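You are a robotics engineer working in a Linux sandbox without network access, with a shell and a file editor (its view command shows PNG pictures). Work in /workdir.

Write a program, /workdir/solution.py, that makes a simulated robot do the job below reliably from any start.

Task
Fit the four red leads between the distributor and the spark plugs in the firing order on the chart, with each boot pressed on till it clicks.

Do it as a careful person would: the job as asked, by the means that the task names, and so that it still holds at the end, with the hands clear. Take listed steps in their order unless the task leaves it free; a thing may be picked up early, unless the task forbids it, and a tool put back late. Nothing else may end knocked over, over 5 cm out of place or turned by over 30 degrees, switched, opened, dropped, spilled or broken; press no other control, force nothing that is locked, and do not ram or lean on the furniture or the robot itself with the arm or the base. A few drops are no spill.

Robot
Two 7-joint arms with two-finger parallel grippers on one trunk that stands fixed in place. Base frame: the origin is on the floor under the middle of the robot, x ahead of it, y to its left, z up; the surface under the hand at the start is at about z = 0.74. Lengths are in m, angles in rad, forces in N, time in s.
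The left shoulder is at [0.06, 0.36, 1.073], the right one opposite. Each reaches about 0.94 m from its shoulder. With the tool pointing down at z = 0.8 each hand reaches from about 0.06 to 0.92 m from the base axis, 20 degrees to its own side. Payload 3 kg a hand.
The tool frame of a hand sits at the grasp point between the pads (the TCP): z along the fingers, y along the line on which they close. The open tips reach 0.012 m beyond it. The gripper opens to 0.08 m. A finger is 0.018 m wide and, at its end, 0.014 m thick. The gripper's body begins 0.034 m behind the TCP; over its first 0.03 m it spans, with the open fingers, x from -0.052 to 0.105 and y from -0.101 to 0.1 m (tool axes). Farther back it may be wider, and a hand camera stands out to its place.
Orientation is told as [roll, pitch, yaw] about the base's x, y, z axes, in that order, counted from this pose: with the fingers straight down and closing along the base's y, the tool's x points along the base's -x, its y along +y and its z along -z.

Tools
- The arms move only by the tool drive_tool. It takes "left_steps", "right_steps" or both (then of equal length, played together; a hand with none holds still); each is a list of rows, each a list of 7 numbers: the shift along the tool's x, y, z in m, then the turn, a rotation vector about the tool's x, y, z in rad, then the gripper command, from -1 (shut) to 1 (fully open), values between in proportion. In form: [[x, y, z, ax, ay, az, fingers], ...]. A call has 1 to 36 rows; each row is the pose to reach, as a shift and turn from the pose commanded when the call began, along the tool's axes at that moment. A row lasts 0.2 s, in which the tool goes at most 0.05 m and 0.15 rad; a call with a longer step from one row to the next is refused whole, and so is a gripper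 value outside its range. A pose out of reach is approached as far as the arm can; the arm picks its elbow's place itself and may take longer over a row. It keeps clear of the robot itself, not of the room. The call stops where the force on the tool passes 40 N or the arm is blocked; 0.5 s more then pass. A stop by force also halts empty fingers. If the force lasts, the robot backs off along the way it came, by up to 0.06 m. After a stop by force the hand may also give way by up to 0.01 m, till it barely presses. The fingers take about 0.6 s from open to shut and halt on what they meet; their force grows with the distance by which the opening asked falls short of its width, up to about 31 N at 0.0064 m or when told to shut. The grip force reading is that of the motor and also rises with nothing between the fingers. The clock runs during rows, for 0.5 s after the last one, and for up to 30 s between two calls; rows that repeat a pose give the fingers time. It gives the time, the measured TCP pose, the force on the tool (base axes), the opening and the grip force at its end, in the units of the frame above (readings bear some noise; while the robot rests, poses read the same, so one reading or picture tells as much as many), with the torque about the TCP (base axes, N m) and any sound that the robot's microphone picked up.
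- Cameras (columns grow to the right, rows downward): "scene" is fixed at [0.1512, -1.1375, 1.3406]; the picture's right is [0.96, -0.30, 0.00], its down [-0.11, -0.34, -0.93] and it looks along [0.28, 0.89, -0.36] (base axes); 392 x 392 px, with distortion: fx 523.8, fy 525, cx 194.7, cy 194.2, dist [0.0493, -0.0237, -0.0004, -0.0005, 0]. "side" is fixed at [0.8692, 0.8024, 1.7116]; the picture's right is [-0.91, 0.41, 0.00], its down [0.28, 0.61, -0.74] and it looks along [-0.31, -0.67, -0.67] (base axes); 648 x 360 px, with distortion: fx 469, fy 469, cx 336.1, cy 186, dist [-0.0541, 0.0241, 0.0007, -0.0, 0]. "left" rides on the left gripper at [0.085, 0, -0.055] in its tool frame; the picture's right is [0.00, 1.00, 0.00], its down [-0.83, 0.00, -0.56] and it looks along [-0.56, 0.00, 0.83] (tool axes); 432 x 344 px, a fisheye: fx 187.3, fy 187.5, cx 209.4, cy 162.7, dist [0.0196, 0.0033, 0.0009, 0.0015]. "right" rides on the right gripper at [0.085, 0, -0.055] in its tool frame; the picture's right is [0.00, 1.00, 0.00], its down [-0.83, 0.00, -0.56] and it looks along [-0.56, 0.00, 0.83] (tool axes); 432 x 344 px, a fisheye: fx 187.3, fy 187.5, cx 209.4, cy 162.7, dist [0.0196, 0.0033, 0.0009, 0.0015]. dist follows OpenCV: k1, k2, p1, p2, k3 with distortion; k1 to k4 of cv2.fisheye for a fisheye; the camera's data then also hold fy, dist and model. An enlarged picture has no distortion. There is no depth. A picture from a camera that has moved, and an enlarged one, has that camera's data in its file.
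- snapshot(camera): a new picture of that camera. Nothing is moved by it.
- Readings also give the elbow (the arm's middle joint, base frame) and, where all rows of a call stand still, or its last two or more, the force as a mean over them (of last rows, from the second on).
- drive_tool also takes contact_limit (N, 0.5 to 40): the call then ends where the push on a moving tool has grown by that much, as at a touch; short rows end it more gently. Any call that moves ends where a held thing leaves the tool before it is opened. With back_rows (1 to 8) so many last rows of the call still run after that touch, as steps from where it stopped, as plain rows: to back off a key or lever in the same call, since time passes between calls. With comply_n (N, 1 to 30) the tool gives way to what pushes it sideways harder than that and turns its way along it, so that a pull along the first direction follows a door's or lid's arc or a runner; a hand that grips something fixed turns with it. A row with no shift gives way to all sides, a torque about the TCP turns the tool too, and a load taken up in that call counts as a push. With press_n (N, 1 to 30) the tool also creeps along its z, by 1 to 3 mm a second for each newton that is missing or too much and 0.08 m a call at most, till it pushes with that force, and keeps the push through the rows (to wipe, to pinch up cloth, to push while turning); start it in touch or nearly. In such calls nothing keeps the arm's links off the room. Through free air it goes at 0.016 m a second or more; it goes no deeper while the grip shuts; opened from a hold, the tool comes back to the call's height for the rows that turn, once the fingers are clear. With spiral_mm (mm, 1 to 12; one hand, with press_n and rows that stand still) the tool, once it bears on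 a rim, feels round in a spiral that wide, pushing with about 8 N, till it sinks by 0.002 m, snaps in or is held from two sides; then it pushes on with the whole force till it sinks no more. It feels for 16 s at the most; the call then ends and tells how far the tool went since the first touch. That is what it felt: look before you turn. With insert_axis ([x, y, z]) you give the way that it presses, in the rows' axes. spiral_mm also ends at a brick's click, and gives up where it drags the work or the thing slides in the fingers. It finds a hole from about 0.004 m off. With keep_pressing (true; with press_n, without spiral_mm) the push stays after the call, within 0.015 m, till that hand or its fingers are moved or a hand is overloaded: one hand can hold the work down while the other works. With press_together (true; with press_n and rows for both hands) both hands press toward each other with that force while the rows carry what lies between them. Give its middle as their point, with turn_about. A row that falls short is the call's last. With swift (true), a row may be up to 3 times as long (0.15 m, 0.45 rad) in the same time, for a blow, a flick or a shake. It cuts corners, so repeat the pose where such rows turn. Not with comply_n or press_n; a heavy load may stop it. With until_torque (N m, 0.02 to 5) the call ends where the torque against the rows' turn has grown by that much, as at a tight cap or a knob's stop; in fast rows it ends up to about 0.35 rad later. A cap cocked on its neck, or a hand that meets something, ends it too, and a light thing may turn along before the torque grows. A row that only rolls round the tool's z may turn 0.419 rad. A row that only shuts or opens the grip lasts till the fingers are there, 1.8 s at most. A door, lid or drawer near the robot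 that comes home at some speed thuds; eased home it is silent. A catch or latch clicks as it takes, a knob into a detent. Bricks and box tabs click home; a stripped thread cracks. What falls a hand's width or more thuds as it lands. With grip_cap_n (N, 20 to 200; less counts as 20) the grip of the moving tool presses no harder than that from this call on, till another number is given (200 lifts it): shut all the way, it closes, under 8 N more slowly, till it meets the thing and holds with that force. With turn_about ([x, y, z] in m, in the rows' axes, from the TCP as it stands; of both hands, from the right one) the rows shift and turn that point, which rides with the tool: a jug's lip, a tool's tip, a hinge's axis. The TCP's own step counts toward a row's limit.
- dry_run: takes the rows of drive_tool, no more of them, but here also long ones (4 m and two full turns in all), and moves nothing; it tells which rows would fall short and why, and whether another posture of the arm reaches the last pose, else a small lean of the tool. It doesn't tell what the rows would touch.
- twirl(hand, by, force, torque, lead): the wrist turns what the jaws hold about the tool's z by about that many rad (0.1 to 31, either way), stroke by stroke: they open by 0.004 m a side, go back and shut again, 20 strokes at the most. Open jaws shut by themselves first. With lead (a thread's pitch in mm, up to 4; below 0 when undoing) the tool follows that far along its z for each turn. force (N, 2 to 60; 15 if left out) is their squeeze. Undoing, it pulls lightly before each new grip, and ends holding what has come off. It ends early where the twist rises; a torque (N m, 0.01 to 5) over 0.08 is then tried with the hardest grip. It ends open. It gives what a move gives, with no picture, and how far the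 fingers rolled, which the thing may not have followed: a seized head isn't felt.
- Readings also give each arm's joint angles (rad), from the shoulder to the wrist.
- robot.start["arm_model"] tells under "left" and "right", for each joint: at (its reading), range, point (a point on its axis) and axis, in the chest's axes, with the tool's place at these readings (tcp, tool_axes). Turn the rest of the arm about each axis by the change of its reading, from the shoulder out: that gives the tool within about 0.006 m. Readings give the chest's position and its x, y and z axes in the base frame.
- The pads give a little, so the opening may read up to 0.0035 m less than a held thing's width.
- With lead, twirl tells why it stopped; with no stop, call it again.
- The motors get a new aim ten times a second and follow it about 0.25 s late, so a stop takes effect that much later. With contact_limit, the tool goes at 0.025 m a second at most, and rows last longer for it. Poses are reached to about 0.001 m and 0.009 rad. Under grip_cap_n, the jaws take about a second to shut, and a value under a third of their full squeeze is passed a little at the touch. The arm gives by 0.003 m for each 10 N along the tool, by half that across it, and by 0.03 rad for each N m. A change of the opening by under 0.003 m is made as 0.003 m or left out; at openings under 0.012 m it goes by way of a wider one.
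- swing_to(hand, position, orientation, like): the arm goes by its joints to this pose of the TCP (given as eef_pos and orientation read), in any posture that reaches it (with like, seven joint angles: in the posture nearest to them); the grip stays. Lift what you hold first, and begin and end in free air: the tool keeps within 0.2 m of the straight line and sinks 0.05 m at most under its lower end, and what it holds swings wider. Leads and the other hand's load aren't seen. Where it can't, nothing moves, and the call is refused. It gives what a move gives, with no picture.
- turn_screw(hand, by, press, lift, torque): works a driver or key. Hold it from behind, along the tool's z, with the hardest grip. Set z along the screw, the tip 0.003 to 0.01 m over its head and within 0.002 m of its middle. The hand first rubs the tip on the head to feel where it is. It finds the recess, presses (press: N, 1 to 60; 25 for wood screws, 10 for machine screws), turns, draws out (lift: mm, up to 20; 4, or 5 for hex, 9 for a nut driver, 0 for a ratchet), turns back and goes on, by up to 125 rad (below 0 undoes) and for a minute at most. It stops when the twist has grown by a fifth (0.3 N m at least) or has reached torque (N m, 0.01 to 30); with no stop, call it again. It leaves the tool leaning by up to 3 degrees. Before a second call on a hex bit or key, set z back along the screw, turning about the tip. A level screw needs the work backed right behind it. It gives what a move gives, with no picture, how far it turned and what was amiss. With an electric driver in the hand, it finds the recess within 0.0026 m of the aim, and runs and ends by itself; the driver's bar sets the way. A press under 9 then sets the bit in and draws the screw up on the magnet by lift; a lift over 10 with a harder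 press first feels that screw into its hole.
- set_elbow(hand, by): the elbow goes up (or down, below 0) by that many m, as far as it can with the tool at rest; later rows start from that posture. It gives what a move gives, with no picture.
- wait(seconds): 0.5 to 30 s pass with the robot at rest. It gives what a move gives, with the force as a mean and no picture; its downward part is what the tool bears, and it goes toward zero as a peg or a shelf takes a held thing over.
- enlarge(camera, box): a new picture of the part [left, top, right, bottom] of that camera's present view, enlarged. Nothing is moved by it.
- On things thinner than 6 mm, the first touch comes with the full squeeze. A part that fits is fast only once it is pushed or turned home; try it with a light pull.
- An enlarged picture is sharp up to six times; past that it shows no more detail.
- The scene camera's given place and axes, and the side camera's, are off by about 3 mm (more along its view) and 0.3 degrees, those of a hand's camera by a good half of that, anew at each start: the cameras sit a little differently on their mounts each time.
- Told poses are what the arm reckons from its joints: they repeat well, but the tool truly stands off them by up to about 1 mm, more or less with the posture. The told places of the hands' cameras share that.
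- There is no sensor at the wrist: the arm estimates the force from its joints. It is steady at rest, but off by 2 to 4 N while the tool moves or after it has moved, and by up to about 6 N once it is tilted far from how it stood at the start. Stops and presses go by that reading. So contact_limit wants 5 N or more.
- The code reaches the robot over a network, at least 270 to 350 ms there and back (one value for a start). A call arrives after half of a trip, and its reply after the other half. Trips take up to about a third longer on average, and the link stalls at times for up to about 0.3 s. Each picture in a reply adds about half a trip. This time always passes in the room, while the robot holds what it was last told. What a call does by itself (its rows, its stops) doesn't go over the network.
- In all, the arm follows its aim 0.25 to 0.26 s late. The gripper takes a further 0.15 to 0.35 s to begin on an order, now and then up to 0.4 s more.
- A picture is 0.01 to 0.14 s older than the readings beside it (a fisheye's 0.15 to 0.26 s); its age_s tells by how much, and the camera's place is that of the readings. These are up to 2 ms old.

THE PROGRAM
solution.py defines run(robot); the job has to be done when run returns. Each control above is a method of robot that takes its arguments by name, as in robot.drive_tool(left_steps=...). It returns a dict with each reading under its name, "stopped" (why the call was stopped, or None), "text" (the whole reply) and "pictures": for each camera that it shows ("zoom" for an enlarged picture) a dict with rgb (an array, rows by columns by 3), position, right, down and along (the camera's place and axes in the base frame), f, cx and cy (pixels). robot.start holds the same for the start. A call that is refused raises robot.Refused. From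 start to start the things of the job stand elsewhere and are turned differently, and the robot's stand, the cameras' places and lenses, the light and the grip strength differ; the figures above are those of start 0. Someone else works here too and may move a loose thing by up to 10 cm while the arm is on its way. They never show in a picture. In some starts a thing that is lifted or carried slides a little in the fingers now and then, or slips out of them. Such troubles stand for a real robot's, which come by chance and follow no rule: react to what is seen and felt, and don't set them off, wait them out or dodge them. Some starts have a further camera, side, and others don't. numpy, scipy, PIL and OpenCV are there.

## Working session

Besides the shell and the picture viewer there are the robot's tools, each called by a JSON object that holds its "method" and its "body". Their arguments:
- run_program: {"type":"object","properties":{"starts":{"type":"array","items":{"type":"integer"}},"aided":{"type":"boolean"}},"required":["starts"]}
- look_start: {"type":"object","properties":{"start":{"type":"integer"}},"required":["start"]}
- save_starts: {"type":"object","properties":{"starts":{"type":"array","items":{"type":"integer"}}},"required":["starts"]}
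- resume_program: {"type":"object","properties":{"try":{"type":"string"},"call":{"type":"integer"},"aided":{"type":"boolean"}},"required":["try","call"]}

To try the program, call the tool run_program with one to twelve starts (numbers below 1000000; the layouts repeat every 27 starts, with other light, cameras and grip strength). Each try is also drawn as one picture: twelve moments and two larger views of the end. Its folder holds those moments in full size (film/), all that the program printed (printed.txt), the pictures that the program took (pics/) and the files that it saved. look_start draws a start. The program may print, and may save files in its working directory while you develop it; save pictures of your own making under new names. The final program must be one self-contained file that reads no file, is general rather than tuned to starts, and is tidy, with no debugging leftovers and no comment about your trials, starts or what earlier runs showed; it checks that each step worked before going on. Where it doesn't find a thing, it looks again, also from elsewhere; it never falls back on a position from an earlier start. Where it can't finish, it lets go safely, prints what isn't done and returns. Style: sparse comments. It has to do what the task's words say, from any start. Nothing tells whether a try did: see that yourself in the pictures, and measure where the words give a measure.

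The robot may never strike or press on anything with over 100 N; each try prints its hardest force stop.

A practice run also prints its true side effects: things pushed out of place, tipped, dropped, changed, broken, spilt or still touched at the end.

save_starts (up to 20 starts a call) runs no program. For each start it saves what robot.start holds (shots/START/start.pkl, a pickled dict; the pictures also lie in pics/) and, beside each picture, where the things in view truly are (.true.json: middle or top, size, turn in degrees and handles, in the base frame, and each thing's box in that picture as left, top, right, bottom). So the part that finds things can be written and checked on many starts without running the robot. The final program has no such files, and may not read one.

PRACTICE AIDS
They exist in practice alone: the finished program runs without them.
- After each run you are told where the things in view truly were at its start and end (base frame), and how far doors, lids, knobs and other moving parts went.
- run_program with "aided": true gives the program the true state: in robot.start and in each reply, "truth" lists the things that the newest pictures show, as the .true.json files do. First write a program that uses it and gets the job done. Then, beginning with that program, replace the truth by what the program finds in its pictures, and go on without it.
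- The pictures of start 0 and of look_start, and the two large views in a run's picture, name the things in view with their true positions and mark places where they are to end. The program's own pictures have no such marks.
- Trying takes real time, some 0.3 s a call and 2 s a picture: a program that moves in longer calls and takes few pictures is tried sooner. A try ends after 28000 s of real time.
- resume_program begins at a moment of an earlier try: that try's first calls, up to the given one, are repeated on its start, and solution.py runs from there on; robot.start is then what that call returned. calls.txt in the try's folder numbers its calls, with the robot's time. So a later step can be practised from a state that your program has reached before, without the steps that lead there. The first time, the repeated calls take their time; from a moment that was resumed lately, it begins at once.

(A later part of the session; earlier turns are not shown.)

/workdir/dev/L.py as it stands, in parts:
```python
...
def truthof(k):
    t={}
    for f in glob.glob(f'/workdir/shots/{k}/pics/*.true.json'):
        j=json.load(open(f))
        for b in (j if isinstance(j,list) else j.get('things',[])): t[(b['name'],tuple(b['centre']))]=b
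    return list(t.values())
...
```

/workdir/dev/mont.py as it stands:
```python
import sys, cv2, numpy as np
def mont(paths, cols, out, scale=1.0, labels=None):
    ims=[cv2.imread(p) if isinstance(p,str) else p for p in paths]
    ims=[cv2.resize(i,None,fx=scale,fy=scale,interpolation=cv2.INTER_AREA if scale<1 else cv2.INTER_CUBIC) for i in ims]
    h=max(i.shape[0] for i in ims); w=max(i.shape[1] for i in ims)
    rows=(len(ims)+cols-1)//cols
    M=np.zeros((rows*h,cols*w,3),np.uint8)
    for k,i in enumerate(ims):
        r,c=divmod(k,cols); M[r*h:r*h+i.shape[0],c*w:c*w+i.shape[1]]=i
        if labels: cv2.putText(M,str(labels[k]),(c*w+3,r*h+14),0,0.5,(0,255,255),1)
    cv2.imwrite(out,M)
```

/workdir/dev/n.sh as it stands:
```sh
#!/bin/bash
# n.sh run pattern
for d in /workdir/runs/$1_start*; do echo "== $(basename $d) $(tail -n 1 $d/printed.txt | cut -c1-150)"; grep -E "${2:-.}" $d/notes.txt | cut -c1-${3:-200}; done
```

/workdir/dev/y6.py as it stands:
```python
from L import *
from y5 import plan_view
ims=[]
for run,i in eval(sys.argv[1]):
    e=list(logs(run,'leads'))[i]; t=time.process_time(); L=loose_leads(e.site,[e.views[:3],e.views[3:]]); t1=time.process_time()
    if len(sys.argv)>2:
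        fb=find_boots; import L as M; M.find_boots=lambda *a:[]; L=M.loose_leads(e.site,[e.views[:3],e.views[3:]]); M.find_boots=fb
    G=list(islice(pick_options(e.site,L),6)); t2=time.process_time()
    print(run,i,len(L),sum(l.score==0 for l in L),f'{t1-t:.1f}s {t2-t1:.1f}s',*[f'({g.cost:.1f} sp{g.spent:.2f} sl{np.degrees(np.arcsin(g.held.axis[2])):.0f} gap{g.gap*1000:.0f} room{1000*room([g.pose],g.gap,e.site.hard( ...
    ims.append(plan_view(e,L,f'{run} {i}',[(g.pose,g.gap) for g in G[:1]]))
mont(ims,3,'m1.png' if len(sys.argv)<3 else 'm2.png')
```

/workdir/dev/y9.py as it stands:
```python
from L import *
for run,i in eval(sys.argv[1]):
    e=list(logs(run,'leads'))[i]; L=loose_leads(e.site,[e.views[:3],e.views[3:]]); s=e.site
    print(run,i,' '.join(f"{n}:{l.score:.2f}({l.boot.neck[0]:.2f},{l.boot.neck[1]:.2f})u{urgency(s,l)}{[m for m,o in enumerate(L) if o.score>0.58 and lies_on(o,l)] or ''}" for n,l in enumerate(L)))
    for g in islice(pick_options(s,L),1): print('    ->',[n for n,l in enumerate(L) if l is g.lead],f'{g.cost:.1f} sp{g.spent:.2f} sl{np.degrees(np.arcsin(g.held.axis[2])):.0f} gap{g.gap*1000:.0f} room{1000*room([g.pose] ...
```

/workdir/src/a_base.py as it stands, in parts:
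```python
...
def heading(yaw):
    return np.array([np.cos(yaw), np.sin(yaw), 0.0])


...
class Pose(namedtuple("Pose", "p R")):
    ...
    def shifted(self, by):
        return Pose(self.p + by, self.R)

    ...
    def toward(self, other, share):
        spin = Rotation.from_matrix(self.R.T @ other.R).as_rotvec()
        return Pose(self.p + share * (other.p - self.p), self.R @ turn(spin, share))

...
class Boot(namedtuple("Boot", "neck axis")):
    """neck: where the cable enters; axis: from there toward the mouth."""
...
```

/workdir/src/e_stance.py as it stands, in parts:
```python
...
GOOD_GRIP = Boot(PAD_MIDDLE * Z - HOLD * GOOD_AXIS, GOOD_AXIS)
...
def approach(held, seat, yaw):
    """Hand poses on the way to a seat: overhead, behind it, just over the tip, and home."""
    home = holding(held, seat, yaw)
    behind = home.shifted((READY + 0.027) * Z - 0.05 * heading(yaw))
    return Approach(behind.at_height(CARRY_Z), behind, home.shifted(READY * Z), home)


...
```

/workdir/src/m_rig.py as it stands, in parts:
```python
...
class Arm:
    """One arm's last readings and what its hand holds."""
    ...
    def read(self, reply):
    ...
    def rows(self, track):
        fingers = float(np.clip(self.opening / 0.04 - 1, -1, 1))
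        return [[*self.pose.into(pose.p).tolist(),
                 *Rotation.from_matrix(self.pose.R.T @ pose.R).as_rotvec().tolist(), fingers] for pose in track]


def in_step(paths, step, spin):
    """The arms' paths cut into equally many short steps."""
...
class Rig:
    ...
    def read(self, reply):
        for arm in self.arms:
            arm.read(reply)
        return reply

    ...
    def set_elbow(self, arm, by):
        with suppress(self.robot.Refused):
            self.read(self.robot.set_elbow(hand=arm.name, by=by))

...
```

```bash
cd /workdir && grep " dry " runs/027_start12/notes.txt | sed -n '1,100p' | cut -c1-140 | awk 'NR%4==1'; cd dev && python3 y9.py "[('027_start12',1)]" && python3 y6.py "[('027_start12',0),('027_start12',1)]"
```

```text
208 c123 dry left hand (row 8: the arm is stretched; short by 0.021 m and 0.087 rad; no clear posture reaches the last pose from here; it do
232 c139 dry right hand (row 20: the arm is stretched; short by 0.035 m and 0.0 rad; another posture of the arm reaches the last pose)
232 c143 dry left hand (row 6: the arm is stretched; short by 0.005 m and 0.017 rad; another posture of the arm reaches the last pose)
232 c147 dry right hand (row 21: the arm is stretched; short by 0.026 m and 0.0 rad; another posture of the arm reaches the last pose)
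232 c151 dry right hand (row 20: the arm is stretched; short by 0.01 m and 0.0 rad; another posture of the arm reaches the last pose)
232 c155 dry right hand (row 21: the arm is stretched; short by 0.037 m and 0.0 rad; another posture of the arm reaches the last pose)
232 c159 dry right hand (row 20: the arm is stretched; short by 0.006 m and 0.0 rad; another posture of the arm reaches the last pose)
232 c163 dry right hand (row 21: the arm is stretched; short by 0.035 m and 0.0 rad; another posture of the arm reaches the last pose)
232 c167 dry right hand (row 20: the arm is stretched; short by 0.006 m and 0.0 rad; another posture of the arm reaches the last pose)
232 c171 dry right hand (row 21: the arm is stretched; short by 0.046 m and 0.0 rad; another posture of the arm reaches the last pose)
232 c175 dry right hand (row 23: the arm is stretched; short by 0.008 m and 0.087 rad; another posture of the arm reaches the last pose)
232 c179 dry right hand (row 19: the arm is stretched; short by 0.008 m and 0.0 rad; another posture of the arm reaches the last pose)
232 c183 dry right hand (row 19: the arm is stretched; short by 0.024 m and 0.0 rad; another posture of the arm reaches the last pose)
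232 c187 dry right hand (row 21: the arm is stretched; short by 0.025 m and 0.0 rad; another posture of the arm reaches the last pose)
232 c191 dry left hand (row 22: the arm is stretched; short by 0.052 m and 0.0 rad; another posture of the arm reaches the last pose)
232 c195 dry right hand (row 22: the arm is stretched; short by 0.012 m and 0.122 rad; another posture of the arm reaches the last pose)
232 c199 dry left hand (row 9: the arm is stretched; short by 0.043 m and 0.087 rad; another posture of the arm reaches the last pose)
232 c203 dry left hand (row 22: the arm is stretched; short by 0.028 m and 0.0 rad; another posture of the arm reaches the last pose)
232 c207 dry left hand (row 9: the arm is stretched; short by 0.044 m and 0.105 rad; another posture of the arm reaches the last pose)
232 c211 dry left hand (row 8: the arm is stretched; short by 0.033 m and 0.07 rad; another posture of the arm reaches the last pose)
232 c215 dry left hand (row 6: the arm is stretched; short by 0.042 m and 0.175 rad; another posture of the arm reaches the last pose)
275 c228 dry left hand (row 9: the arm is stretched; short by 0.038 m and 0.175 rad; no clear posture reaches the last pose from here; it do
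301 c246 dry right hand (row 20: the arm is stretched; short by 0.006 m and 0.0 rad; another posture of the arm reaches the last pose)
301 c250 dry right hand (row 20: the arm is stretched; short by 0.041 m and 0.0 rad; another posture of the arm reaches the last pose)
301 c254 dry right hand (row 20: the arm is stretched; short by 0.016 m and 0.0 rad; another posture of the arm reaches the last pose)
027_start12 1 0:0.93(0.67,0.00)u8 1:0.93(0.40,-0.23)u0 2:0.93(0.41,0.07)u0 3:0.91(0.79,-0.27)u8 4:0.87(0.47,-0.30)u0 5:0.82(0.45,-0.00)u0 6:0.48(0.66,-0.00)u8
    -> [3] -7.0 sp0.00 sl-12 gap32 room22 [ 0.7976 -0.2864  0.7546] [5, 50]
027_start12 0 8 0 11.4s 0.1s (-7.6 sp0.00 sl37 gap37 room39) (-7.5 sp0.00 sl37 gap32 room16)
027_start12 1 7 0 10.1s 0.1s (-7.0 sp0.00 sl-12 gap32 room22) (-7.0 sp0.00 sl-12 gap32 room22)
```

View /workdir/dev/m1.png

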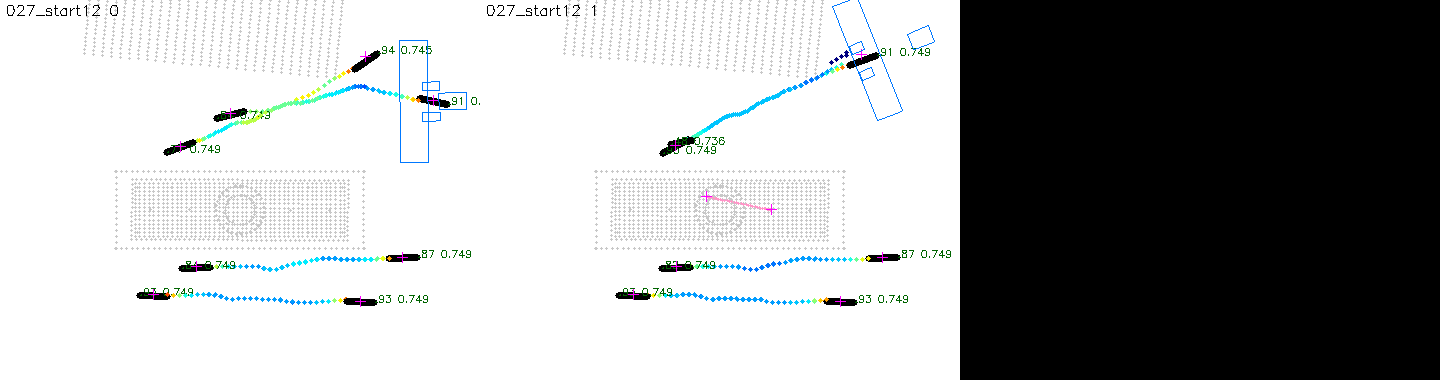

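```bash
cd /workdir && dev/n.sh 027 "TROUBLE|LINK|!!|ease" 170 | grep -v "no loose lead was" ; for k in 7 11 20; do echo "--- $k"; grep -B5 TROUBLE runs/027_start$k/notes.txt | cut -c1-190; done
```

```text
== 027_start11 Trying again: an arm did not get where it was sent
548 c311 !! None ['right hand out of reach, approached as far as the arm can: row 1 (row 1: joint 6 at its end (1 is at the shoulder); short by 0.008 m and 0.0 rad)']
548 c311 TROUBLE an arm did not get where it was sent
== 027_start12 Not done: the lead for plug 1 is not fitted.
== 027_start14 
== 027_start15 
== 027_start16 
== 027_start17 
292 c173 ease 0.3
== 027_start18 
== 027_start2 
== 027_start20 Trying again: an arm did not get where it was sent
540 c310 !! None ['right hand out of reach, approached as far as the arm can: row 2 (row 2: joint 6 at its end (1 is at the shoulder); short by 0.011 m and 0.0 rad)']
540 c310 TROUBLE an arm did not get where it was sent
748 c431 !! stopped in row 3 (right hand): the force on the tool changed by as much as was asked; the commanded pose now lies on the row's line, as far along as the tool 
== 027_start7 Trying again: the lead is no longer where it was seen
638 c386 TROUBLE the lead is no longer where it was seen
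694 c419 TROUBLE the lead is no longer where it was seen
779 c476 TROUBLE the lead is no longer where it was seen
920 c550 !! None ['left hand out of reach, approached as far as the arm can: row 1 (row 1: the arm is stretched; short by 0.005 m and 0.0 rad)']
--- 7
573 c335 chart [6.6 -1.7 57.6]
577 c340 plan l4@-140:0.1 r0@-5:0.4
596 c351 dry right hand (row 7: the arm would meet the other arm; short by 0.043 m and 0.157 rad; another posture of the arm reaches the last pose)
596 c352 dry right hand (row 7: the arm would meet the other arm; short by 0.045 m and 0.157 rad; another posture of the arm reaches the last pose)
596 c353 dry right hand (row 7: the arm would meet the other arm; short by 0.043 m and 0.14 rad; another posture of the arm reaches the last pose)
596 c353 TROUBLE no loose lead was found that a hand can take
--
628 c379 dry right hand (row 8: the arm would meet the other arm; short by 0.048 m and 0.175 rad; another posture of the arm reaches the last pose)
628 c380 dry right hand (row 13: the arm would meet the other arm; short by 0.027 m and 0.0 rad; another posture of the arm reaches the last pose)
628 c381 dry right hand (row 13: the arm would meet the other arm; short by 0.042 m and 0.0 rad; another posture of the arm reaches the last pose)
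628 c382 pick 2 right 6.01 0.44 0 -24 0.032 [0.35 0.14 0.76] err [28.1 -1.3 18.1] tilt 47/73
638 c386 close 0.331 [-11.2 2.7 7.2]
638 c386 TROUBLE the lead is no longer where it was seen
--
684 c412 dry right hand (row 7: the arm would meet the other arm; short by 0.037 m and 0.14 rad; another posture of the arm reaches the last pose)
684 c413 dry right hand (row 7: the arm would meet the other arm; short by 0.04 m and 0.14 rad; another posture of the arm reaches the last pose)
684 c414 dry right hand (row 7: the arm would meet the other arm; short by 0.037 m and 0.122 rad; another posture of the arm reaches the last pose)
684 c415 pick 4 right 3.79 0.551 0 -12 0.032 [0.33 0.11 0.76] err [17.8 -24.8 25.0] tilt 90/73
694 c419 close 0.41 [2.1 3.2 -0.2]
694 c419 TROUBLE the lead is no longer where it was seen
711 c427 chart [7.6 0.8 17.8]
716 c432 plan l4@-140:0.1 r0@-5:0.4
736 c443 relaxed right 0.0289
736 c444 dry right hand (row 7: the arm would meet the other arm; short by 0.046 m and 0.175 rad; another posture of the arm reaches the last pose)
736 c444 TROUBLE no loose lead was found that a hand can take
--
769 c469 dry right hand (row 7: the arm would meet the other arm; short by 0.039 m and 0.122 rad; another posture of the arm reaches the last pose)
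769 c470 dry right hand (row 13: the arm would meet the other arm; short by 0.011 m and 0.0 rad; another posture of the arm reaches the last pose)
769 c471 dry right hand (row 13: the arm would meet the other arm; short by 0.011 m and 0.0 rad; another posture of the arm reaches the last pose)
769 c472 pick 2 right 27.3 0.462 0 -1.16e-10 0.037 [0.35 0.14 0.76] err [28.4 0.1 18.4] tilt 45/73
779 c476 close 0.217 [-3.3 -1.0 4.0]
779 c476 TROUBLE the lead is no longer where it was seen
--- 11
520 c296 grip left 0.948 fault 0.098 err [1.3 0.4 -1.8] tilt 1/1
528 c299 spiral [0.2 1.2 4.7] [1.30 -2.60 1.50]  it sank and bears again, or is held from
536 c305 push True 4.7:3 4.7:6 4.7:11 4.6:13 4.0:15 1.1:12
547 c310 grip right 0.941 fault 0.0424 err [0.6 -0.2 0.7] tilt 0/1
548 c311 !! None ['right hand out of reach, approached as far as the arm can: row 1 (row 1: joint 6 at its end (1 is at the shoulder); short by 0.008 m and 0.0 rad)']
548 c311 TROUBLE an arm did not get where it was sent
--- 20
508 c293 grip left 0.929 fault 0.0822 err [0.1 0.6 -0.7] tilt 0/1
518 c296 spiral [0.1 0.7 4.4] [1.00 -1.80 -0.50]  it sank and bears again, or is held from
528 c304 push True 4.4:2 4.4:5 4.4:7 4.3:12 4.0:14 2.3:13 1.3:13 -0.0:13
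538 c309 grip right 0.922 fault 0.107 err [0.6 0.0 1.9] tilt 0/1
540 c310 !! None ['right hand out of reach, approached as far as the arm can: row 2 (row 2: joint 6 at its end (1 is at the shoulder); short by 0.011 m and 0.0 rad)']
540 c310 TROUBLE an arm did not get where it was sent
```

```bash
cd /workdir && grep -v " dry " runs/027_start7/notes.txt | sed -n '/^5[67][0-9] /,$p' | cut -c1-170 | head -60; for k in 11 20; do echo "--- $k"; grep -A22 TROUBLE runs/027_start$k/notes.txt | cut -c1-170; grep -B22 TROUBLE runs/027_start$k/notes.txt | grep -E "plan|share|dry" | cut -c1-170;done; cd dev; python3 y6.py "[('027_start7',i) for i in (0,3,4,5,7,8)]"
```

```text
571 c332 relaxed right 0.0217
573 c335 chart [6.6 -1.7 57.6]
577 c340 plan l4@-140:0.1 r0@-5:0.4
596 c353 TROUBLE no loose lead was found that a hand can take
603 c359 chart [7.4 1.7 16.5]
607 c364 plan l4@-140:0.1 r0@-5:0.4
628 c375 relaxed right 0.024
628 c382 pick 2 right 6.01 0.44 0 -24 0.032 [0.35 0.14 0.76] err [28.1 -1.3 18.1] tilt 47/73
638 c386 close 0.331 [-11.2 2.7 7.2]
638 c386 TROUBLE the lead is no longer where it was seen
657 c395 chart [7.4 0.9 21.2]
662 c400 plan l4@-140:0.1 r0@-5:0.4
684 c411 relaxed left 0.0134
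684 c415 pick 4 right 3.79 0.551 0 -12 0.032 [0.33 0.11 0.76] err [17.8 -24.8 25.0] tilt 90/73
694 c419 close 0.41 [2.1 3.2 -0.2]
694 c419 TROUBLE the lead is no longer where it was seen
711 c427 chart [7.6 0.8 17.8]
716 c432 plan l4@-140:0.1 r0@-5:0.4
736 c443 relaxed right 0.0289
736 c444 TROUBLE no loose lead was found that a hand can take
743 c450 chart [7.4 0.9 15.1]
748 c455 plan l4@-140:0.1 r0@-5:0.4
769 c466 relaxed left 0.013
769 c472 pick 2 right 27.3 0.462 0 -1.16e-10 0.037 [0.35 0.14 0.76] err [28.4 0.1 18.4] tilt 45/73
779 c476 close 0.217 [-3.3 -1.0 4.0]
779 c476 TROUBLE the lead is no longer where it was seen
798 c485 chart [7.4 1.7 9.1]
802 c490 plan l4@-140:0.1 r0@-5:0.4
825 c501 relaxed right 0.0156
825 c511 pick 4 right 5.23 0.552 0.04 0 0.0323 [0.35 0.18 0.75] err [16.4 -26.2 25.0] tilt 90/73
837 c515 close 1 [0.1 -0.1 0.0]
842 c517 shut right 0.0062
860 c525 still 0.5 1.26e+03
864 c527 still 3 842
869 c529 still 4 762
876 c531 still 5 191
883 c533 still 6 472
892 c535 still 7 48.7
894 c537 hang 2 1 off [-1.6 8.8 15.0] 26.5 err [-0.5 -1.2 -0.9] tilt 27/26
897 c540 near 1 err [-1.0 -0.0 0.3] tilt 23/26
902 c542 shut left 0.0175
910 c547 share 1
920 c550 !! None ['left hand out of reach, approached as far as the arm can: row 1 (row 1: the arm is stretched; short by 0.005 m and 0.0 rad)']
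924 c554 still 0.5 523
929 c556 still 3 0
931 c558 hang 2 1 off [-21.5 15.3 6.0] 18 err [-0.3 1.3 -1.0] tilt 18/18
935 c561 near 0.961 err [-0.2 1.1 -1.2] tilt 18/18
940 c563 shut right 0.0175
940 c564 grip left 0.825 fault 0.169 err [-0.9 -0.5 0.7] tilt 45/47
940 c565 grip right 0.901 fault 0.235 err [0.9 1.3 0.5] tilt 18/18
940 c567 plan l4@-140:0.1 r0@-5:0.4
949 c569 grip left 0.801 fault 0.12 err [-0.1 -0.6 0.4] tilt 0/3
952 c571 grip left 0.89 fault 0.0931 err [0.6 -0.1 0.4] tilt 1/3
959 c574 spiral [0.3 -0.9 5.2] [-2.90 -0.70 0.10]  it sank and bears again, or is held from
971 c583 push True 5.2:3 5.2:6 5.1:11 4.8:13 4.3:16 4.2:17 3.7:19 1.4:16 -0.0:16
981 c588 grip right 0.941 fault 0.204 err [0.0 1.2 -0.1] tilt 0/0
984 c590 grip right 0.881 fault 0.211 err [0.1 1.3 0.5] tilt 0/1
991 c593 spiral [0.2 -0.1 4.0] [-0.70 -1.10 -2.20] : it sank and bears again, or is held fro
1002 c601 push True 4.0:1 4.0:4 4.0:9 4.0:12 3.6:14 3.1:16 0.9:14 -0.4:15
1017 c607 relaxed left 0.00849
--- 11
548 c311 TROUBLE an arm did not get where it was sent
551 c315 plan l5@-135:0.1 r1@-5:1.8
564 c319 shut left 0.0174
566 c320 pull [0.8 1.0 -0.0] [0.70 -0.20 -3.90]
567 c321 pull [0.8 1.0 -0.0] [1.50 -0.30 -7.80]
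568 c322 pull [0.5 0.9 0.6] [2.30 -0.40 -10.40]
570 c323 pull [0.7 1.0 2.5] [2.00 0.40 -10.50]
571 c324 pull [0.8 0.8 6.6] [-1.10 0.80 -3.20]
594 c337 still 0.5 0
597 c339 hang 2 1 off [25.9 6.9 8.2] 16.8 err [0.6 0.4 -1.9] tilt 17/15
601 c342 near 0.793 err [0.2 -0.6 -0.7] tilt 15/15
605 c344 shut right 0.0174
614 c349 share 1
627 c356 still 0.5 904
632 c358 still 3 0
635 c360 hang 2 1 off [43.8 -17.0 13.7] 20.5 err [0.6 0.2 0.6] tilt 20/20
638 c363 near 0.765 err [1.6 0.5 0.4] tilt 19/20
644 c365 shut left 0.0174
644 c366 grip left 0.901 fault 0.0494 err [1.1 0.2 -0.8] tilt 19/20
644 c367 grip right 0.899 fault 0.0703 err [1.0 0.3 -0.0] tilt 45/45
644 c369 plan l5@-135:0.1 r1@-5:1.8
651 c371 grip left 0.921 fault 0.0278 err [0.8 0.2 -1.5] tilt 0/2
654 c373 grip left 0.864 fault 0.0438 err [0.6 0.3 -1.6] tilt 0/1
483 c272 share 1
510 c292 plan l5@-135:0.1 r1@15:0.2
--- 20
540 c310 TROUBLE an arm did not get where it was sent
543 c314 plan l5@-135:0.1 r1@-5:1.8
556 c318 shut left 0.0176
557 c319 pull [-0.2 -0.4 0.6] [-1.70 1.10 -4.40]
558 c320 pull [-0.2 -0.4 0.6] [-0.30 1.30 -11.30]
560 c321 pull [-0.2 -0.5 0.7] [0.70 1.30 -14.90]
561 c322 pull [-0.1 -0.2 2.1] [0.80 1.60 -16.10]
562 c323 pull [-0.6 -0.2 4.0] [0.70 2.20 -15.00]
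564 c324 pull [-0.1 -0.4 9.8] [-2.70 3.10 -3.40]
587 c337 still 0.5 22.2
589 c339 hang 2 1 off [23.0 8.4 11.1] 12.9 err [-2.0 -2.1 1.0] tilt 13/15
593 c342 near 0.726 err [-0.6 0.3 -0.7] tilt 14/15
598 c344 shut right 0.0179
607 c349 share 1
620 c356 still 0.5 0
622 c358 hang 2 1 off [52.6 -21.5 15.5] 20.4 err [-0.3 -0.2 -0.6] tilt 20/20
626 c361 near 0.778 err [0.3 -0.0 0.6] tilt 19/20
631 c363 shut left 0.0173
631 c364 grip left 0.915 fault 0.151 err [1.0 0.4 -0.6] tilt 19/20
631 c365 grip right 0.869 fault 0.138 err [0.0 1.0 1.8] tilt 45/46
631 c367 plan l5@-135:0.1 r1@-5:1.8
638 c369 grip left 0.931 fault 0.106 err [0.9 0.6 -0.3] tilt 1/1
641 c371 grip left 0.892 fault 0.0861 err [0.7 0.9 -0.2] tilt 1/1
406 c234 plan l5@-135:0.1 r1@15:0.2
475 c271 share 1
498 c289 plan l5@-135:0.1 r1@15:0.2
027_start7 0 9 0 11.3s 0.1s (-6.9 sp0.00 sl0 gap37 room15) (-6.9 sp0.00 sl-12 gap37 room23)
027_start7 3 1 0 5.7s 0.1s (-7.8 sp0.15 sl0 gap19 room8) (-6.3 sp0.14 sl0 gap19 room6)
027_start7 4 2 0 6.1s 0.1s (-8.1 sp0.15 sl0 gap19 room10) (-6.7 sp0.14 sl0 gap19 room6)
027_start7 5 3 0 6.4s 0.1s (-7.9 sp0.15 sl0 gap19 room9) (-6.1 sp0.14 sl0 gap19 room5)
027_start7 7 2 0 6.3s 0.1s (-5.3 sp0.15 sl0 gap19 room7) (-4.6 sp0.15 sl0 gap22 room3)
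027_start7 8 4 0 7.3s 0.1s (-8.1 sp0.15 sl0 gap19 room11) (-6.8 sp0.14 sl0 gap19 room6)
```

View /workdir/dev/m1.png

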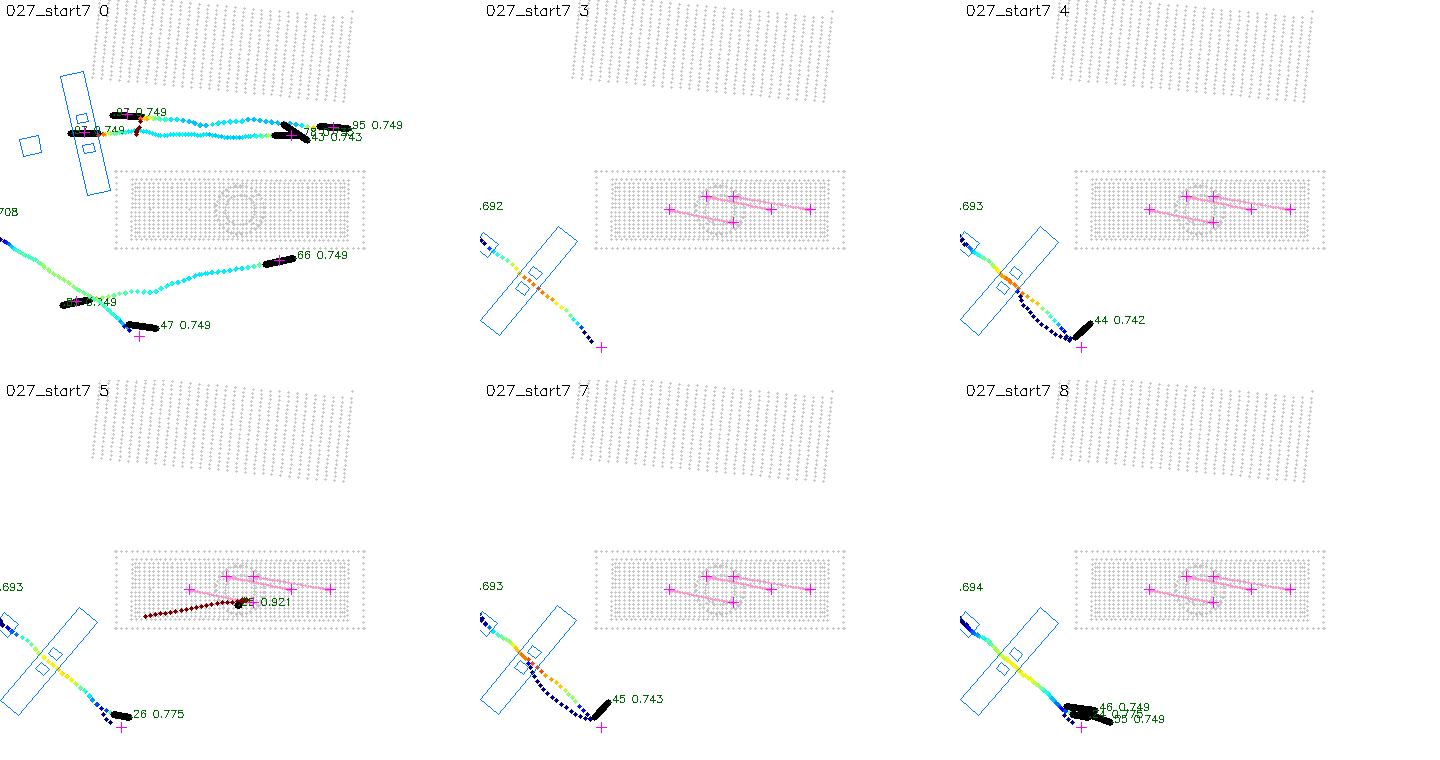

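```bash
cd /workdir && ls runs/027_start11 | head; sed -n '286,314p' runs/027_start11/calls.txt | cut -c1-220; cd dev; python3 y9.py "[('027_start7',3),('027_start7',4)]"; python3 - <<'E'
from L import *
import collections
S=collections.defaultdict(list)
for k in sorted(int(os.path.basename(d)) for d in glob.glob('/workdir/shots/*')):
    T=truthof(k); h=[b for b in T if 'head' in b['name']]
    o=[(b['name'],np.round(b.get('centre',b.get('top')),2).tolist(),np.round(b.get('size',[0]),2).tolist()) for b in T if not any(w in b['name'] for w in ('lead','plug','head','chart','distrib','tower'))]
    print(k,o)
E
```

```text
calls.txt
film
film.png
log.pkl
notes.txt
pics
printed.txt
solution.py
286 505.9 s enlarge
287 508.1 s drive_tool
288 510.4 s drive_tool
289 510.8 s enlarge
290 511.5 s enlarge
291 512.6 s dry_run
292 513.0 s dry_run
293 517.8 s drive_tool
294 518.2 s enlarge
295 520.3 s drive_tool
296 520.7 s enlarge
297 522.4 s drive_tool
298 524.1 s drive_tool
299 528.3 s drive_tool
300 529.6 s drive_tool
301 530.9 s drive_tool
302 532.2 s drive_tool
303 533.5 s drive_tool
304 534.9 s drive_tool
305 536.2 s drive_tool
306 537.5 s drive_tool
307 539.8 s drive_tool
308 542.3 s drive_tool
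309 546.7 s drive_tool
310 547.1 s enlarge
311 548.5 s drive_tool
312 549.9 s drive_tool
313 551.2 s drive_tool
314 552.0 s dry_run
027_start7 3 0:0.91(0.52,0.37)u12
    -> [0] -7.8 sp0.15 sl0 gap19 room8 [0.4311 0.2685 0.753 ] [-53, 50]
027_start7 4 0:0.97(0.52,0.37)u12 1:0.44(0.34,0.16)u12
    -> [0] -8.1 sp0.15 sl0 gap19 room10 [0.4311 0.2677 0.753 ] [-53, 50]
0 []
1 []
2 [('brown mailer right lid wing', [0.72, -0.44, 0.74], [0])]
3 [('brown mailer right lid wing', [0.72, -0.44, 0.74], [0]), ('bearing shell carton', [0.9, -0.25, 0.75], [0.1, 0.05, 0.02]), ('brown mailer right back ear', [0.82, -0.43, 0.74], [0])]
4 []
5 [('leaflet', [0.62, -0.69, 0.87], [0.42, 0.19, 0.26])]
6 []
7 []
8 [('brown mailer right lid wing', [0.82, -0.49, 0.74], [0])]
9 []
10 []
11 []
12 []
13 []
14 []
15 []
16 []
17 [('brown mailer right lid wing', [0.72, -0.44, 0.74], [0])]
18 []
19 []
20 []
21 []
22 []
23 [('leaflet', [0.62, -0.69, 0.87], [0.42, 0.19, 0.26])]
24 []
25 []
26 []
```

```bash
cd /workdir && cat dev/x8.py dev/build.sh dev/ed.py
```

```text
def run(robot):
    s=robot.start; arm=Arm.__new__(Arm); arm.name='right'; arm.boot=None; arm.read(s); arm.opening=arm.gap
    def show(r): print(r['t'],np.round(arm.pose.p*1000,1),np.round(arm.force),np.round(r['right_ft_torque'],2),np.round(arm.joints,2),r['right_elbow'],(r['stopped'] or '')[29:70])
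    def step(d,n=2,**k):
        r=robot.drive_tool(right_steps=arm.rows([arm.pose.shifted(d*Z)]*n),**k); arm.read(r); show(r); return r
    show(s); print(np.round(arm.pose.R,2))
    r=step(-0.015,1,contact_limit=8); print(r['text'][:200])
    for i in range(8):
        step(-0.003)
        if norm(arm.force)>15: break
    robot.snapshot(camera='scene')
#!/bin/bash
cd /workdir; cat src/*.py > solution.py
for f in "$@"; do cat dev/$f.py >> solution.py; done
python3 -m py_compile solution.py
import os
os.chdir('/workdir')
def sub(f,a,b,n=1):
    s=open(f).read(); assert s.count(a)>=1,(f,a); open(f,'w').write(s.replace(a,b) if n==0 else s.replace(a,b,n))
def between(f,a,b,new):
    s=open(f).read(); i=s.index(a); j=s.index(b,i) if b else len(s); open(f,'w').write(s[:i]+new+s[j:])
A,B,C,D,E,M,R=['src/'+n+'.py' for n in 'a_base b_head c_leads d_site e_stance m_rig r_job'.split()]
```

```bash
cd /workdir && cat > dev/x9.py <<'E'

def run(robot):
    s=robot.start; arm=Arm.__new__(Arm); arm.name='right'; arm.boot=None; arm.read(s); arm.opening=0
    def show(r): arm.read(r); print(r['t'],np.round(arm.pose.p*1000,1),np.round(arm.joints,2),r['right_elbow'],[l[:200] for l in r['text'].split('\n') if 'reach' in l or 'elbow' in l and ':' not in l[:14]])
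    show(s); behind=arm.pose; ready=behind.shifted(-0.027*Z+0.05*heading(np.radians(15)))
    def tr(p): return [arm.pose.toward(p,k/3) for k in (1,2,3,3)]
    print(robot.dry_run(right_steps=arm.rows(tr(ready)))['text'][:300])
    for i in range(2): show(robot.drive_tool(right_steps=arm.rows(tr(ready))))
    show(robot.drive_tool(right_steps=arm.rows(tr(behind))))
    show(robot.set_elbow(hand='right',by=-0.06))
    print(robot.dry_run(right_steps=arm.rows(tr(ready)))['text'][:300])
    for i in range(2): show(robot.drive_tool(right_steps=arm.rows(tr(ready))))
    for i in range(5): show(robot.drive_tool(right_steps=arm.rows([arm.pose.shifted(0.001*Z)]*3)))
    show(robot.drive_tool(right_steps=arm.rows(tr(behind))))
E
dev/build.sh hook x9
```

```text
(no output)
```

{"method": "resume_program", "body": {"try": "027_start11", "call": 309}}

```text
start 11: the program ran to its end; ended at 566 s after 14 calls; force stops 0; side effects: ht boot1b is still touched; picture: runs/028_start11/film.png
truly, at the start (base frame, m): red plug lead middle [0.402, 0.066, 0.744]; lead boot middle [0.414, 0.238, 0.749], turned -9.0 degrees; lead boot middle [0.391, -0.105, 0.749], turned -11.0 degrees; red plug lead middle [0.455, -0.139, 0.744]; lead boot middle [0.434, 0.032, 0.749], turned 1.0 degrees; lead boot middle [0.477, -0.309, 0.749], turned -169.0 degrees; red plug lead middle [0.651, 0.07, 0.744]; lead boot middle [0.636, 0.241, 0.749], turned 1.0 degrees; lead boot middle [0.666, -0.102, 0.749], turned -2.0 degrees; red plug lead middle [0.691, -0.118, 0.744]; lead boot middle [0.686, 0.054, 0.749], turned -4.0 degrees; lead boot middle [0.697, -0.289, 0.749], turned -174.0 degrees
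truly, at the end (base frame, m): red plug lead middle [0.529, -0.008, 0.973]; lead boot middle [0.55, 0.035, 0.835], turned -51.0 degrees; lead boot middle [0.48, -0.084, 0.96], turned -166.0 degrees; red plug lead middle [0.455, -0.139, 0.744]; lead boot middle [0.434, 0.032, 0.749], turned 1.0 degrees; lead boot middle [0.477, -0.309, 0.749], turned -169.0 degrees; red plug lead middle [0.562, -0.095, 0.953]; lead boot middle [0.572, -0.028, 0.896], turned -76.0 degrees; lead boot middle [0.55, -0.135, 0.835], turned -136.0 degrees; red plug lead middle [0.555, -0.144, 0.952]; lead boot middle [0.572, -0.072, 0.896], turned -149.0 degrees; lead boot middle [0.55, -0.2, 0.834], turned -36.0 degrees; firing order chart middle [0.859, -0.18, 0.873], turned -88.0 degrees
truly, parts that move: brown mailer right lid wing turns from 90 (shut) to 0 (open) degrees: 0 at the start, 0 to 0 on the way, 0 at the end
546.7 [478.3 -84.6 962.2] [-1.1  -0.48  1.82  2.79  0.13 -0.57  0.54] [0.058, -0.179, 1.3452] []
right hand would fall short: row 1, 2, 3, 4 (row 1: joint 6 at its end (1 is at the shoulder); short by 0.007 m and 0.0 rad; another posture of the arm reaches the last pose)
548.3 [488.7 -82.9 956.3] [-1.17 -0.51  1.85  2.76  0.06 -0.58  0.61] [0.0649, -0.168, 1.337] ['right hand out of reach, approached as far as the arm can: row 1 (row 1: joint 6 at its end (1 is at the shoulder); short by 0.007 m and 0.0 rad)']
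549.6 [500.5 -78.9 950.8] [-1.26 -0.52  1.93  2.72  0.08 -0.58  0.58] [0.0779, -0.1628, 1.3331] ['right hand out of reach, approached as far as the arm can: row 2 (row 2: joint 6 at its end (1 is at the shoulder); short by 0.016 m and 0.0 rad)']
551.3 [478.9 -84.6 962.7] [-1.09 -0.46  1.81  2.79  0.13 -0.56  0.54] [0.0582, -0.1819, 1.347] []
552.9 [479.  -84.8 962.8] [-1.04 -0.63  1.67  2.79 -0.2  -0.56  0.89] [0.035, -0.1531, 1.324] ['right hand out of reach, approached as far as the arm can: row 1']
right hand would fall short: row 2, 3, 4 (row 2: joint 6 at its end (1 is at the shoulder); short by 0.02 m and 0.0 rad; another posture of the arm reaches the last pose)
554.6 [493.9 -81.3 955.3] [-1.16 -0.59  1.79  2.74 -0.11 -0.57  0.78] [0.058, -0.1529, 1.326] ['right hand out of reach, approached as far as the arm can: row 2 (row 2: joint 6 at its end (1 is at the shoulder); short by 0.02 m and 0.0 rad)']
555.9 [503.6 -78.7 950.1] [-1.22 -0.6   1.85  2.71 -0.08 -0.57  0.76] [0.0669, -0.1479, 1.321] ['right hand out of reach, approached as far as the arm can: row 2 (row 2: joint 6 at its end (1 is at the shoulder); short by 0.015 m and 0.0 rad)']
557.6 [503.4 -78.6 950.8] [-1.22 -0.6   1.84  2.72 -0.08 -0.57  0.76] [0.067, -0.1491, 1.322] []
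559.0 [503.3 -78.7 951.9] [-1.22 -0.59  1.84  2.72 -0.08 -0.56  0.76] [0.0669, -0.1492, 1.3231] []
560.5 [503.4 -78.8 952.6] [-1.21 -0.59  1.84  2.72 -0.08 -0.56  0.76] [0.066, -0.1499, 1.3229] []
562.1 [503.4 -79.  953.6] [-1.21 -0.59  1.83  2.72 -0.08 -0.56  0.76] [0.066, -0.1508, 1.3239] []
563.6 [503.6 -79.  954.6] [-1.2  -0.59  1.83  2.72 -0.08 -0.56  0.75] [0.0652, -0.1521, 1.325] []
565.3 [478.  -84.5 962.4] [-1.06 -0.56  1.73  2.8  -0.04 -0.57  0.73] [0.0429, -0.163, 1.333] []
```

```bash
cd /workdir && cat > dev/x9.py <<'E'

def run(robot):
    s=robot.start; arm=Arm.__new__(Arm); arm.name='right'; arm.boot=None; arm.read(s); arm.opening=0
    def show(r): arm.read(r); print(r['t'],np.round(arm.pose.p*1000,1),np.round(arm.joints,2),r['right_elbow'],[l[:100] for l in r['text'].split('\n') if 'reach' in l])
    seat=Boot(np.array([0.528,-0.072,0.74+0.152+0.028]),-Z)
    def tr(ps): return in_step({arm:ps},0.02,0.08)[arm]
    for yaw in range(-35,66,10):
        w=approach(GOOD_GRIP,seat,np.radians(yaw)); t=tr([w.behind,w.ready,w.home])
        print(yaw,robot.dry_run(right_steps=arm.rows(t))['text'][:110])
    for yaw in (-5,-15,-25,5,15,25,35,45):
        w=approach(GOOD_GRIP,seat,np.radians(yaw)); print(yaw)
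        show(robot.drive_tool(right_steps=arm.rows(tr([w.behind.shifted(0.03*Z),w.behind]))))
        show(robot.drive_tool(right_steps=arm.rows(tr([w.ready,w.ready.shifted(-0.008*Z)]))))
        robot_r=robot.drive_tool(right_steps=arm.rows(tr([w.ready,w.behind]))); arm.read(robot_r)
E
dev/build.sh hook x9
```

```text
(no output)
```

{"method": "resume_program", "body": {"try": "027_start11", "call": 309}}

```text
start 11: the program ran to its end; ended at 588 s after 35 calls; force stops 0; side effects: ht boot1b is still touched; picture: runs/029_start11/film.png
truly, at the start (base frame, m): red plug lead middle [0.402, 0.066, 0.744]; lead boot middle [0.414, 0.238, 0.749], turned -9.0 degrees; lead boot middle [0.391, -0.105, 0.749], turned -11.0 degrees; red plug lead middle [0.455, -0.139, 0.744]; lead boot middle [0.434, 0.032, 0.749], turned 1.0 degrees; lead boot middle [0.477, -0.309, 0.749], turned -169.0 degrees; red plug lead middle [0.651, 0.07, 0.744]; lead boot middle [0.636, 0.241, 0.749], turned 1.0 degrees; lead boot middle [0.666, -0.102, 0.749], turned -2.0 degrees; red plug lead middle [0.691, -0.118, 0.744]; lead boot middle [0.686, 0.054, 0.749], turned -4.0 degrees; lead boot middle [0.697, -0.289, 0.749], turned -174.0 degrees
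truly, at the end (base frame, m): red plug lead middle [0.543, -0.001, 0.973]; lead boot middle [0.55, 0.035, 0.835], turned -51.0 degrees; lead boot middle [0.51, -0.078, 0.956], turned -161.0 degrees; red plug lead middle [0.455, -0.139, 0.744]; lead boot middle [0.434, 0.032, 0.749], turned 1.0 degrees; lead boot middle [0.477, -0.309, 0.749], turned -169.0 degrees; red plug lead middle [0.562, -0.095, 0.953]; lead boot middle [0.572, -0.028, 0.896], turned -76.0 degrees; lead boot middle [0.55, -0.135, 0.835], turned -136.0 degrees; red plug lead middle [0.555, -0.144, 0.952]; lead boot middle [0.572, -0.072, 0.896], turned -149.0 degrees; lead boot middle [0.55, -0.2, 0.834], turned -36.0 degrees; firing order chart middle [0.859, -0.18, 0.873], turned -88.0 degrees
, 2, 3, 4, 5, 6, 7, 8, 9, 10, 11, 12, 13, 14 (row 1: joint 6 at its end (1 i
65 right hand would fall short: row 1, 2, 3, 4, 5, 6, 7, 8, 9, 10, 11, 12, 13, 14, 15, 16 (row 1: joint 6 at its 
-5
553.2 [476.6 -67.7 962.4] [-0.84 -0.82  1.75  2.68  0.49 -0.13  0.75] [-0.0409, -0.1259, 1.2779] []
554.9 [526.3 -71.6 927.3] [-1.16 -0.81  1.96  2.57  0.42 -0.25  0.77] [0.0311, -0.0989, 1.2681] []
-15
558.5 [477.8 -58.3 962. ] [-0.79 -1.01  1.73  2.59  0.55  0.13  0.9 ] [-0.0752, -0.108, 1.231] []
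560.4 [526.5 -72.  927.4] [-1.06 -0.97  1.89  2.5   0.53 -0.    0.87] [-0.0059, -0.0822, 1.2301] []
-25
564.0 [480.9 -50.1 962.4] [-0.79 -1.14  1.71  2.49  0.54  0.38  1.04] [-0.0859, -0.0949, 1.1959] []
565.7 [526.8 -72.  926.8] [-1.   -1.12  1.83  2.43  0.56  0.24  1.02] [-0.03, -0.069, 1.1911] []
5
570.1 [477.  -76.7 961.6] [-0.95 -0.62  1.78  2.75  0.35 -0.38  0.63] [0.009, -0.1509, 1.3189] []
571.8 [526.7 -72.3 927.7] [-1.3  -0.68  2.02  2.61  0.24 -0.45  0.7 ] [0.0721, -0.1222, 1.2959] []
15
575.5 [477.7 -85.3 963. ] [-1.09 -0.47  1.81  2.8   0.15 -0.57  0.53] [0.0558, -0.18, 1.345] []
576.9 [500.7 -80.1 950.5] [-1.22 -0.58  1.84  2.72 -0.09 -0.58  0.75] [0.069, -0.1522, 1.3248] ['right hand out of reach, approached as far as the arm can: row 2 (row 2: joint 6 at its end (1 is at']
25
579.3 [506.5 -80.1 955.4] [-1.3  -0.46  1.95  2.71  0.08 -0.56  0.51] [0.0889, -0.178, 1.342] ['right hand out of reach, approached as far as the arm can: row 1 (row 1: joint 6 at its end (1 is at']
580.4 [507.4 -79.4 955.5] [-1.29 -0.48  1.92  2.71  0.   -0.56  0.57] [0.086, -0.173, 1.3388] ['right hand out of reach, approached as far as the arm can: row 1 (row 1: joint 6 at its end (1 is at']
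35
582.6 [507.2 -79.8 955.8] [-1.3  -0.48  1.92  2.71 -0.01 -0.57  0.56] [0.0882, -0.1751, 1.3401] ['right hand out of reach, approached as far as the arm can: row 1 (row 1: joint 6 at its end (1 is at']
583.8 [507.2 -80.  956.5] [-1.34 -0.43  1.98  2.71  0.07 -0.57  0.46] [0.096, -0.186, 1.347] ['right hand out of reach, approached as far as the arm can: row 1 (row 1: joint 6 at its end (1 is at']
45
586.0 [507.5 -78.4 957.7] [-1.32 -0.43  1.95  2.71  0.   -0.56  0.5 ] [0.096, -0.186, 1.3471] ['right hand out of reach, approached as far as the arm can: row 1 (row 1: joint 6 at its end (1 is at']
587.1 [507.4 -78.3 958.5] [-1.37 -0.39  2.    2.71  0.06 -0.57  0.42] [0.1032, -0.1961, 1.3521] ['right hand out of reach, approached as far as the arm can: row 1 (row 1: joint 6 at its end (1 is at']
```

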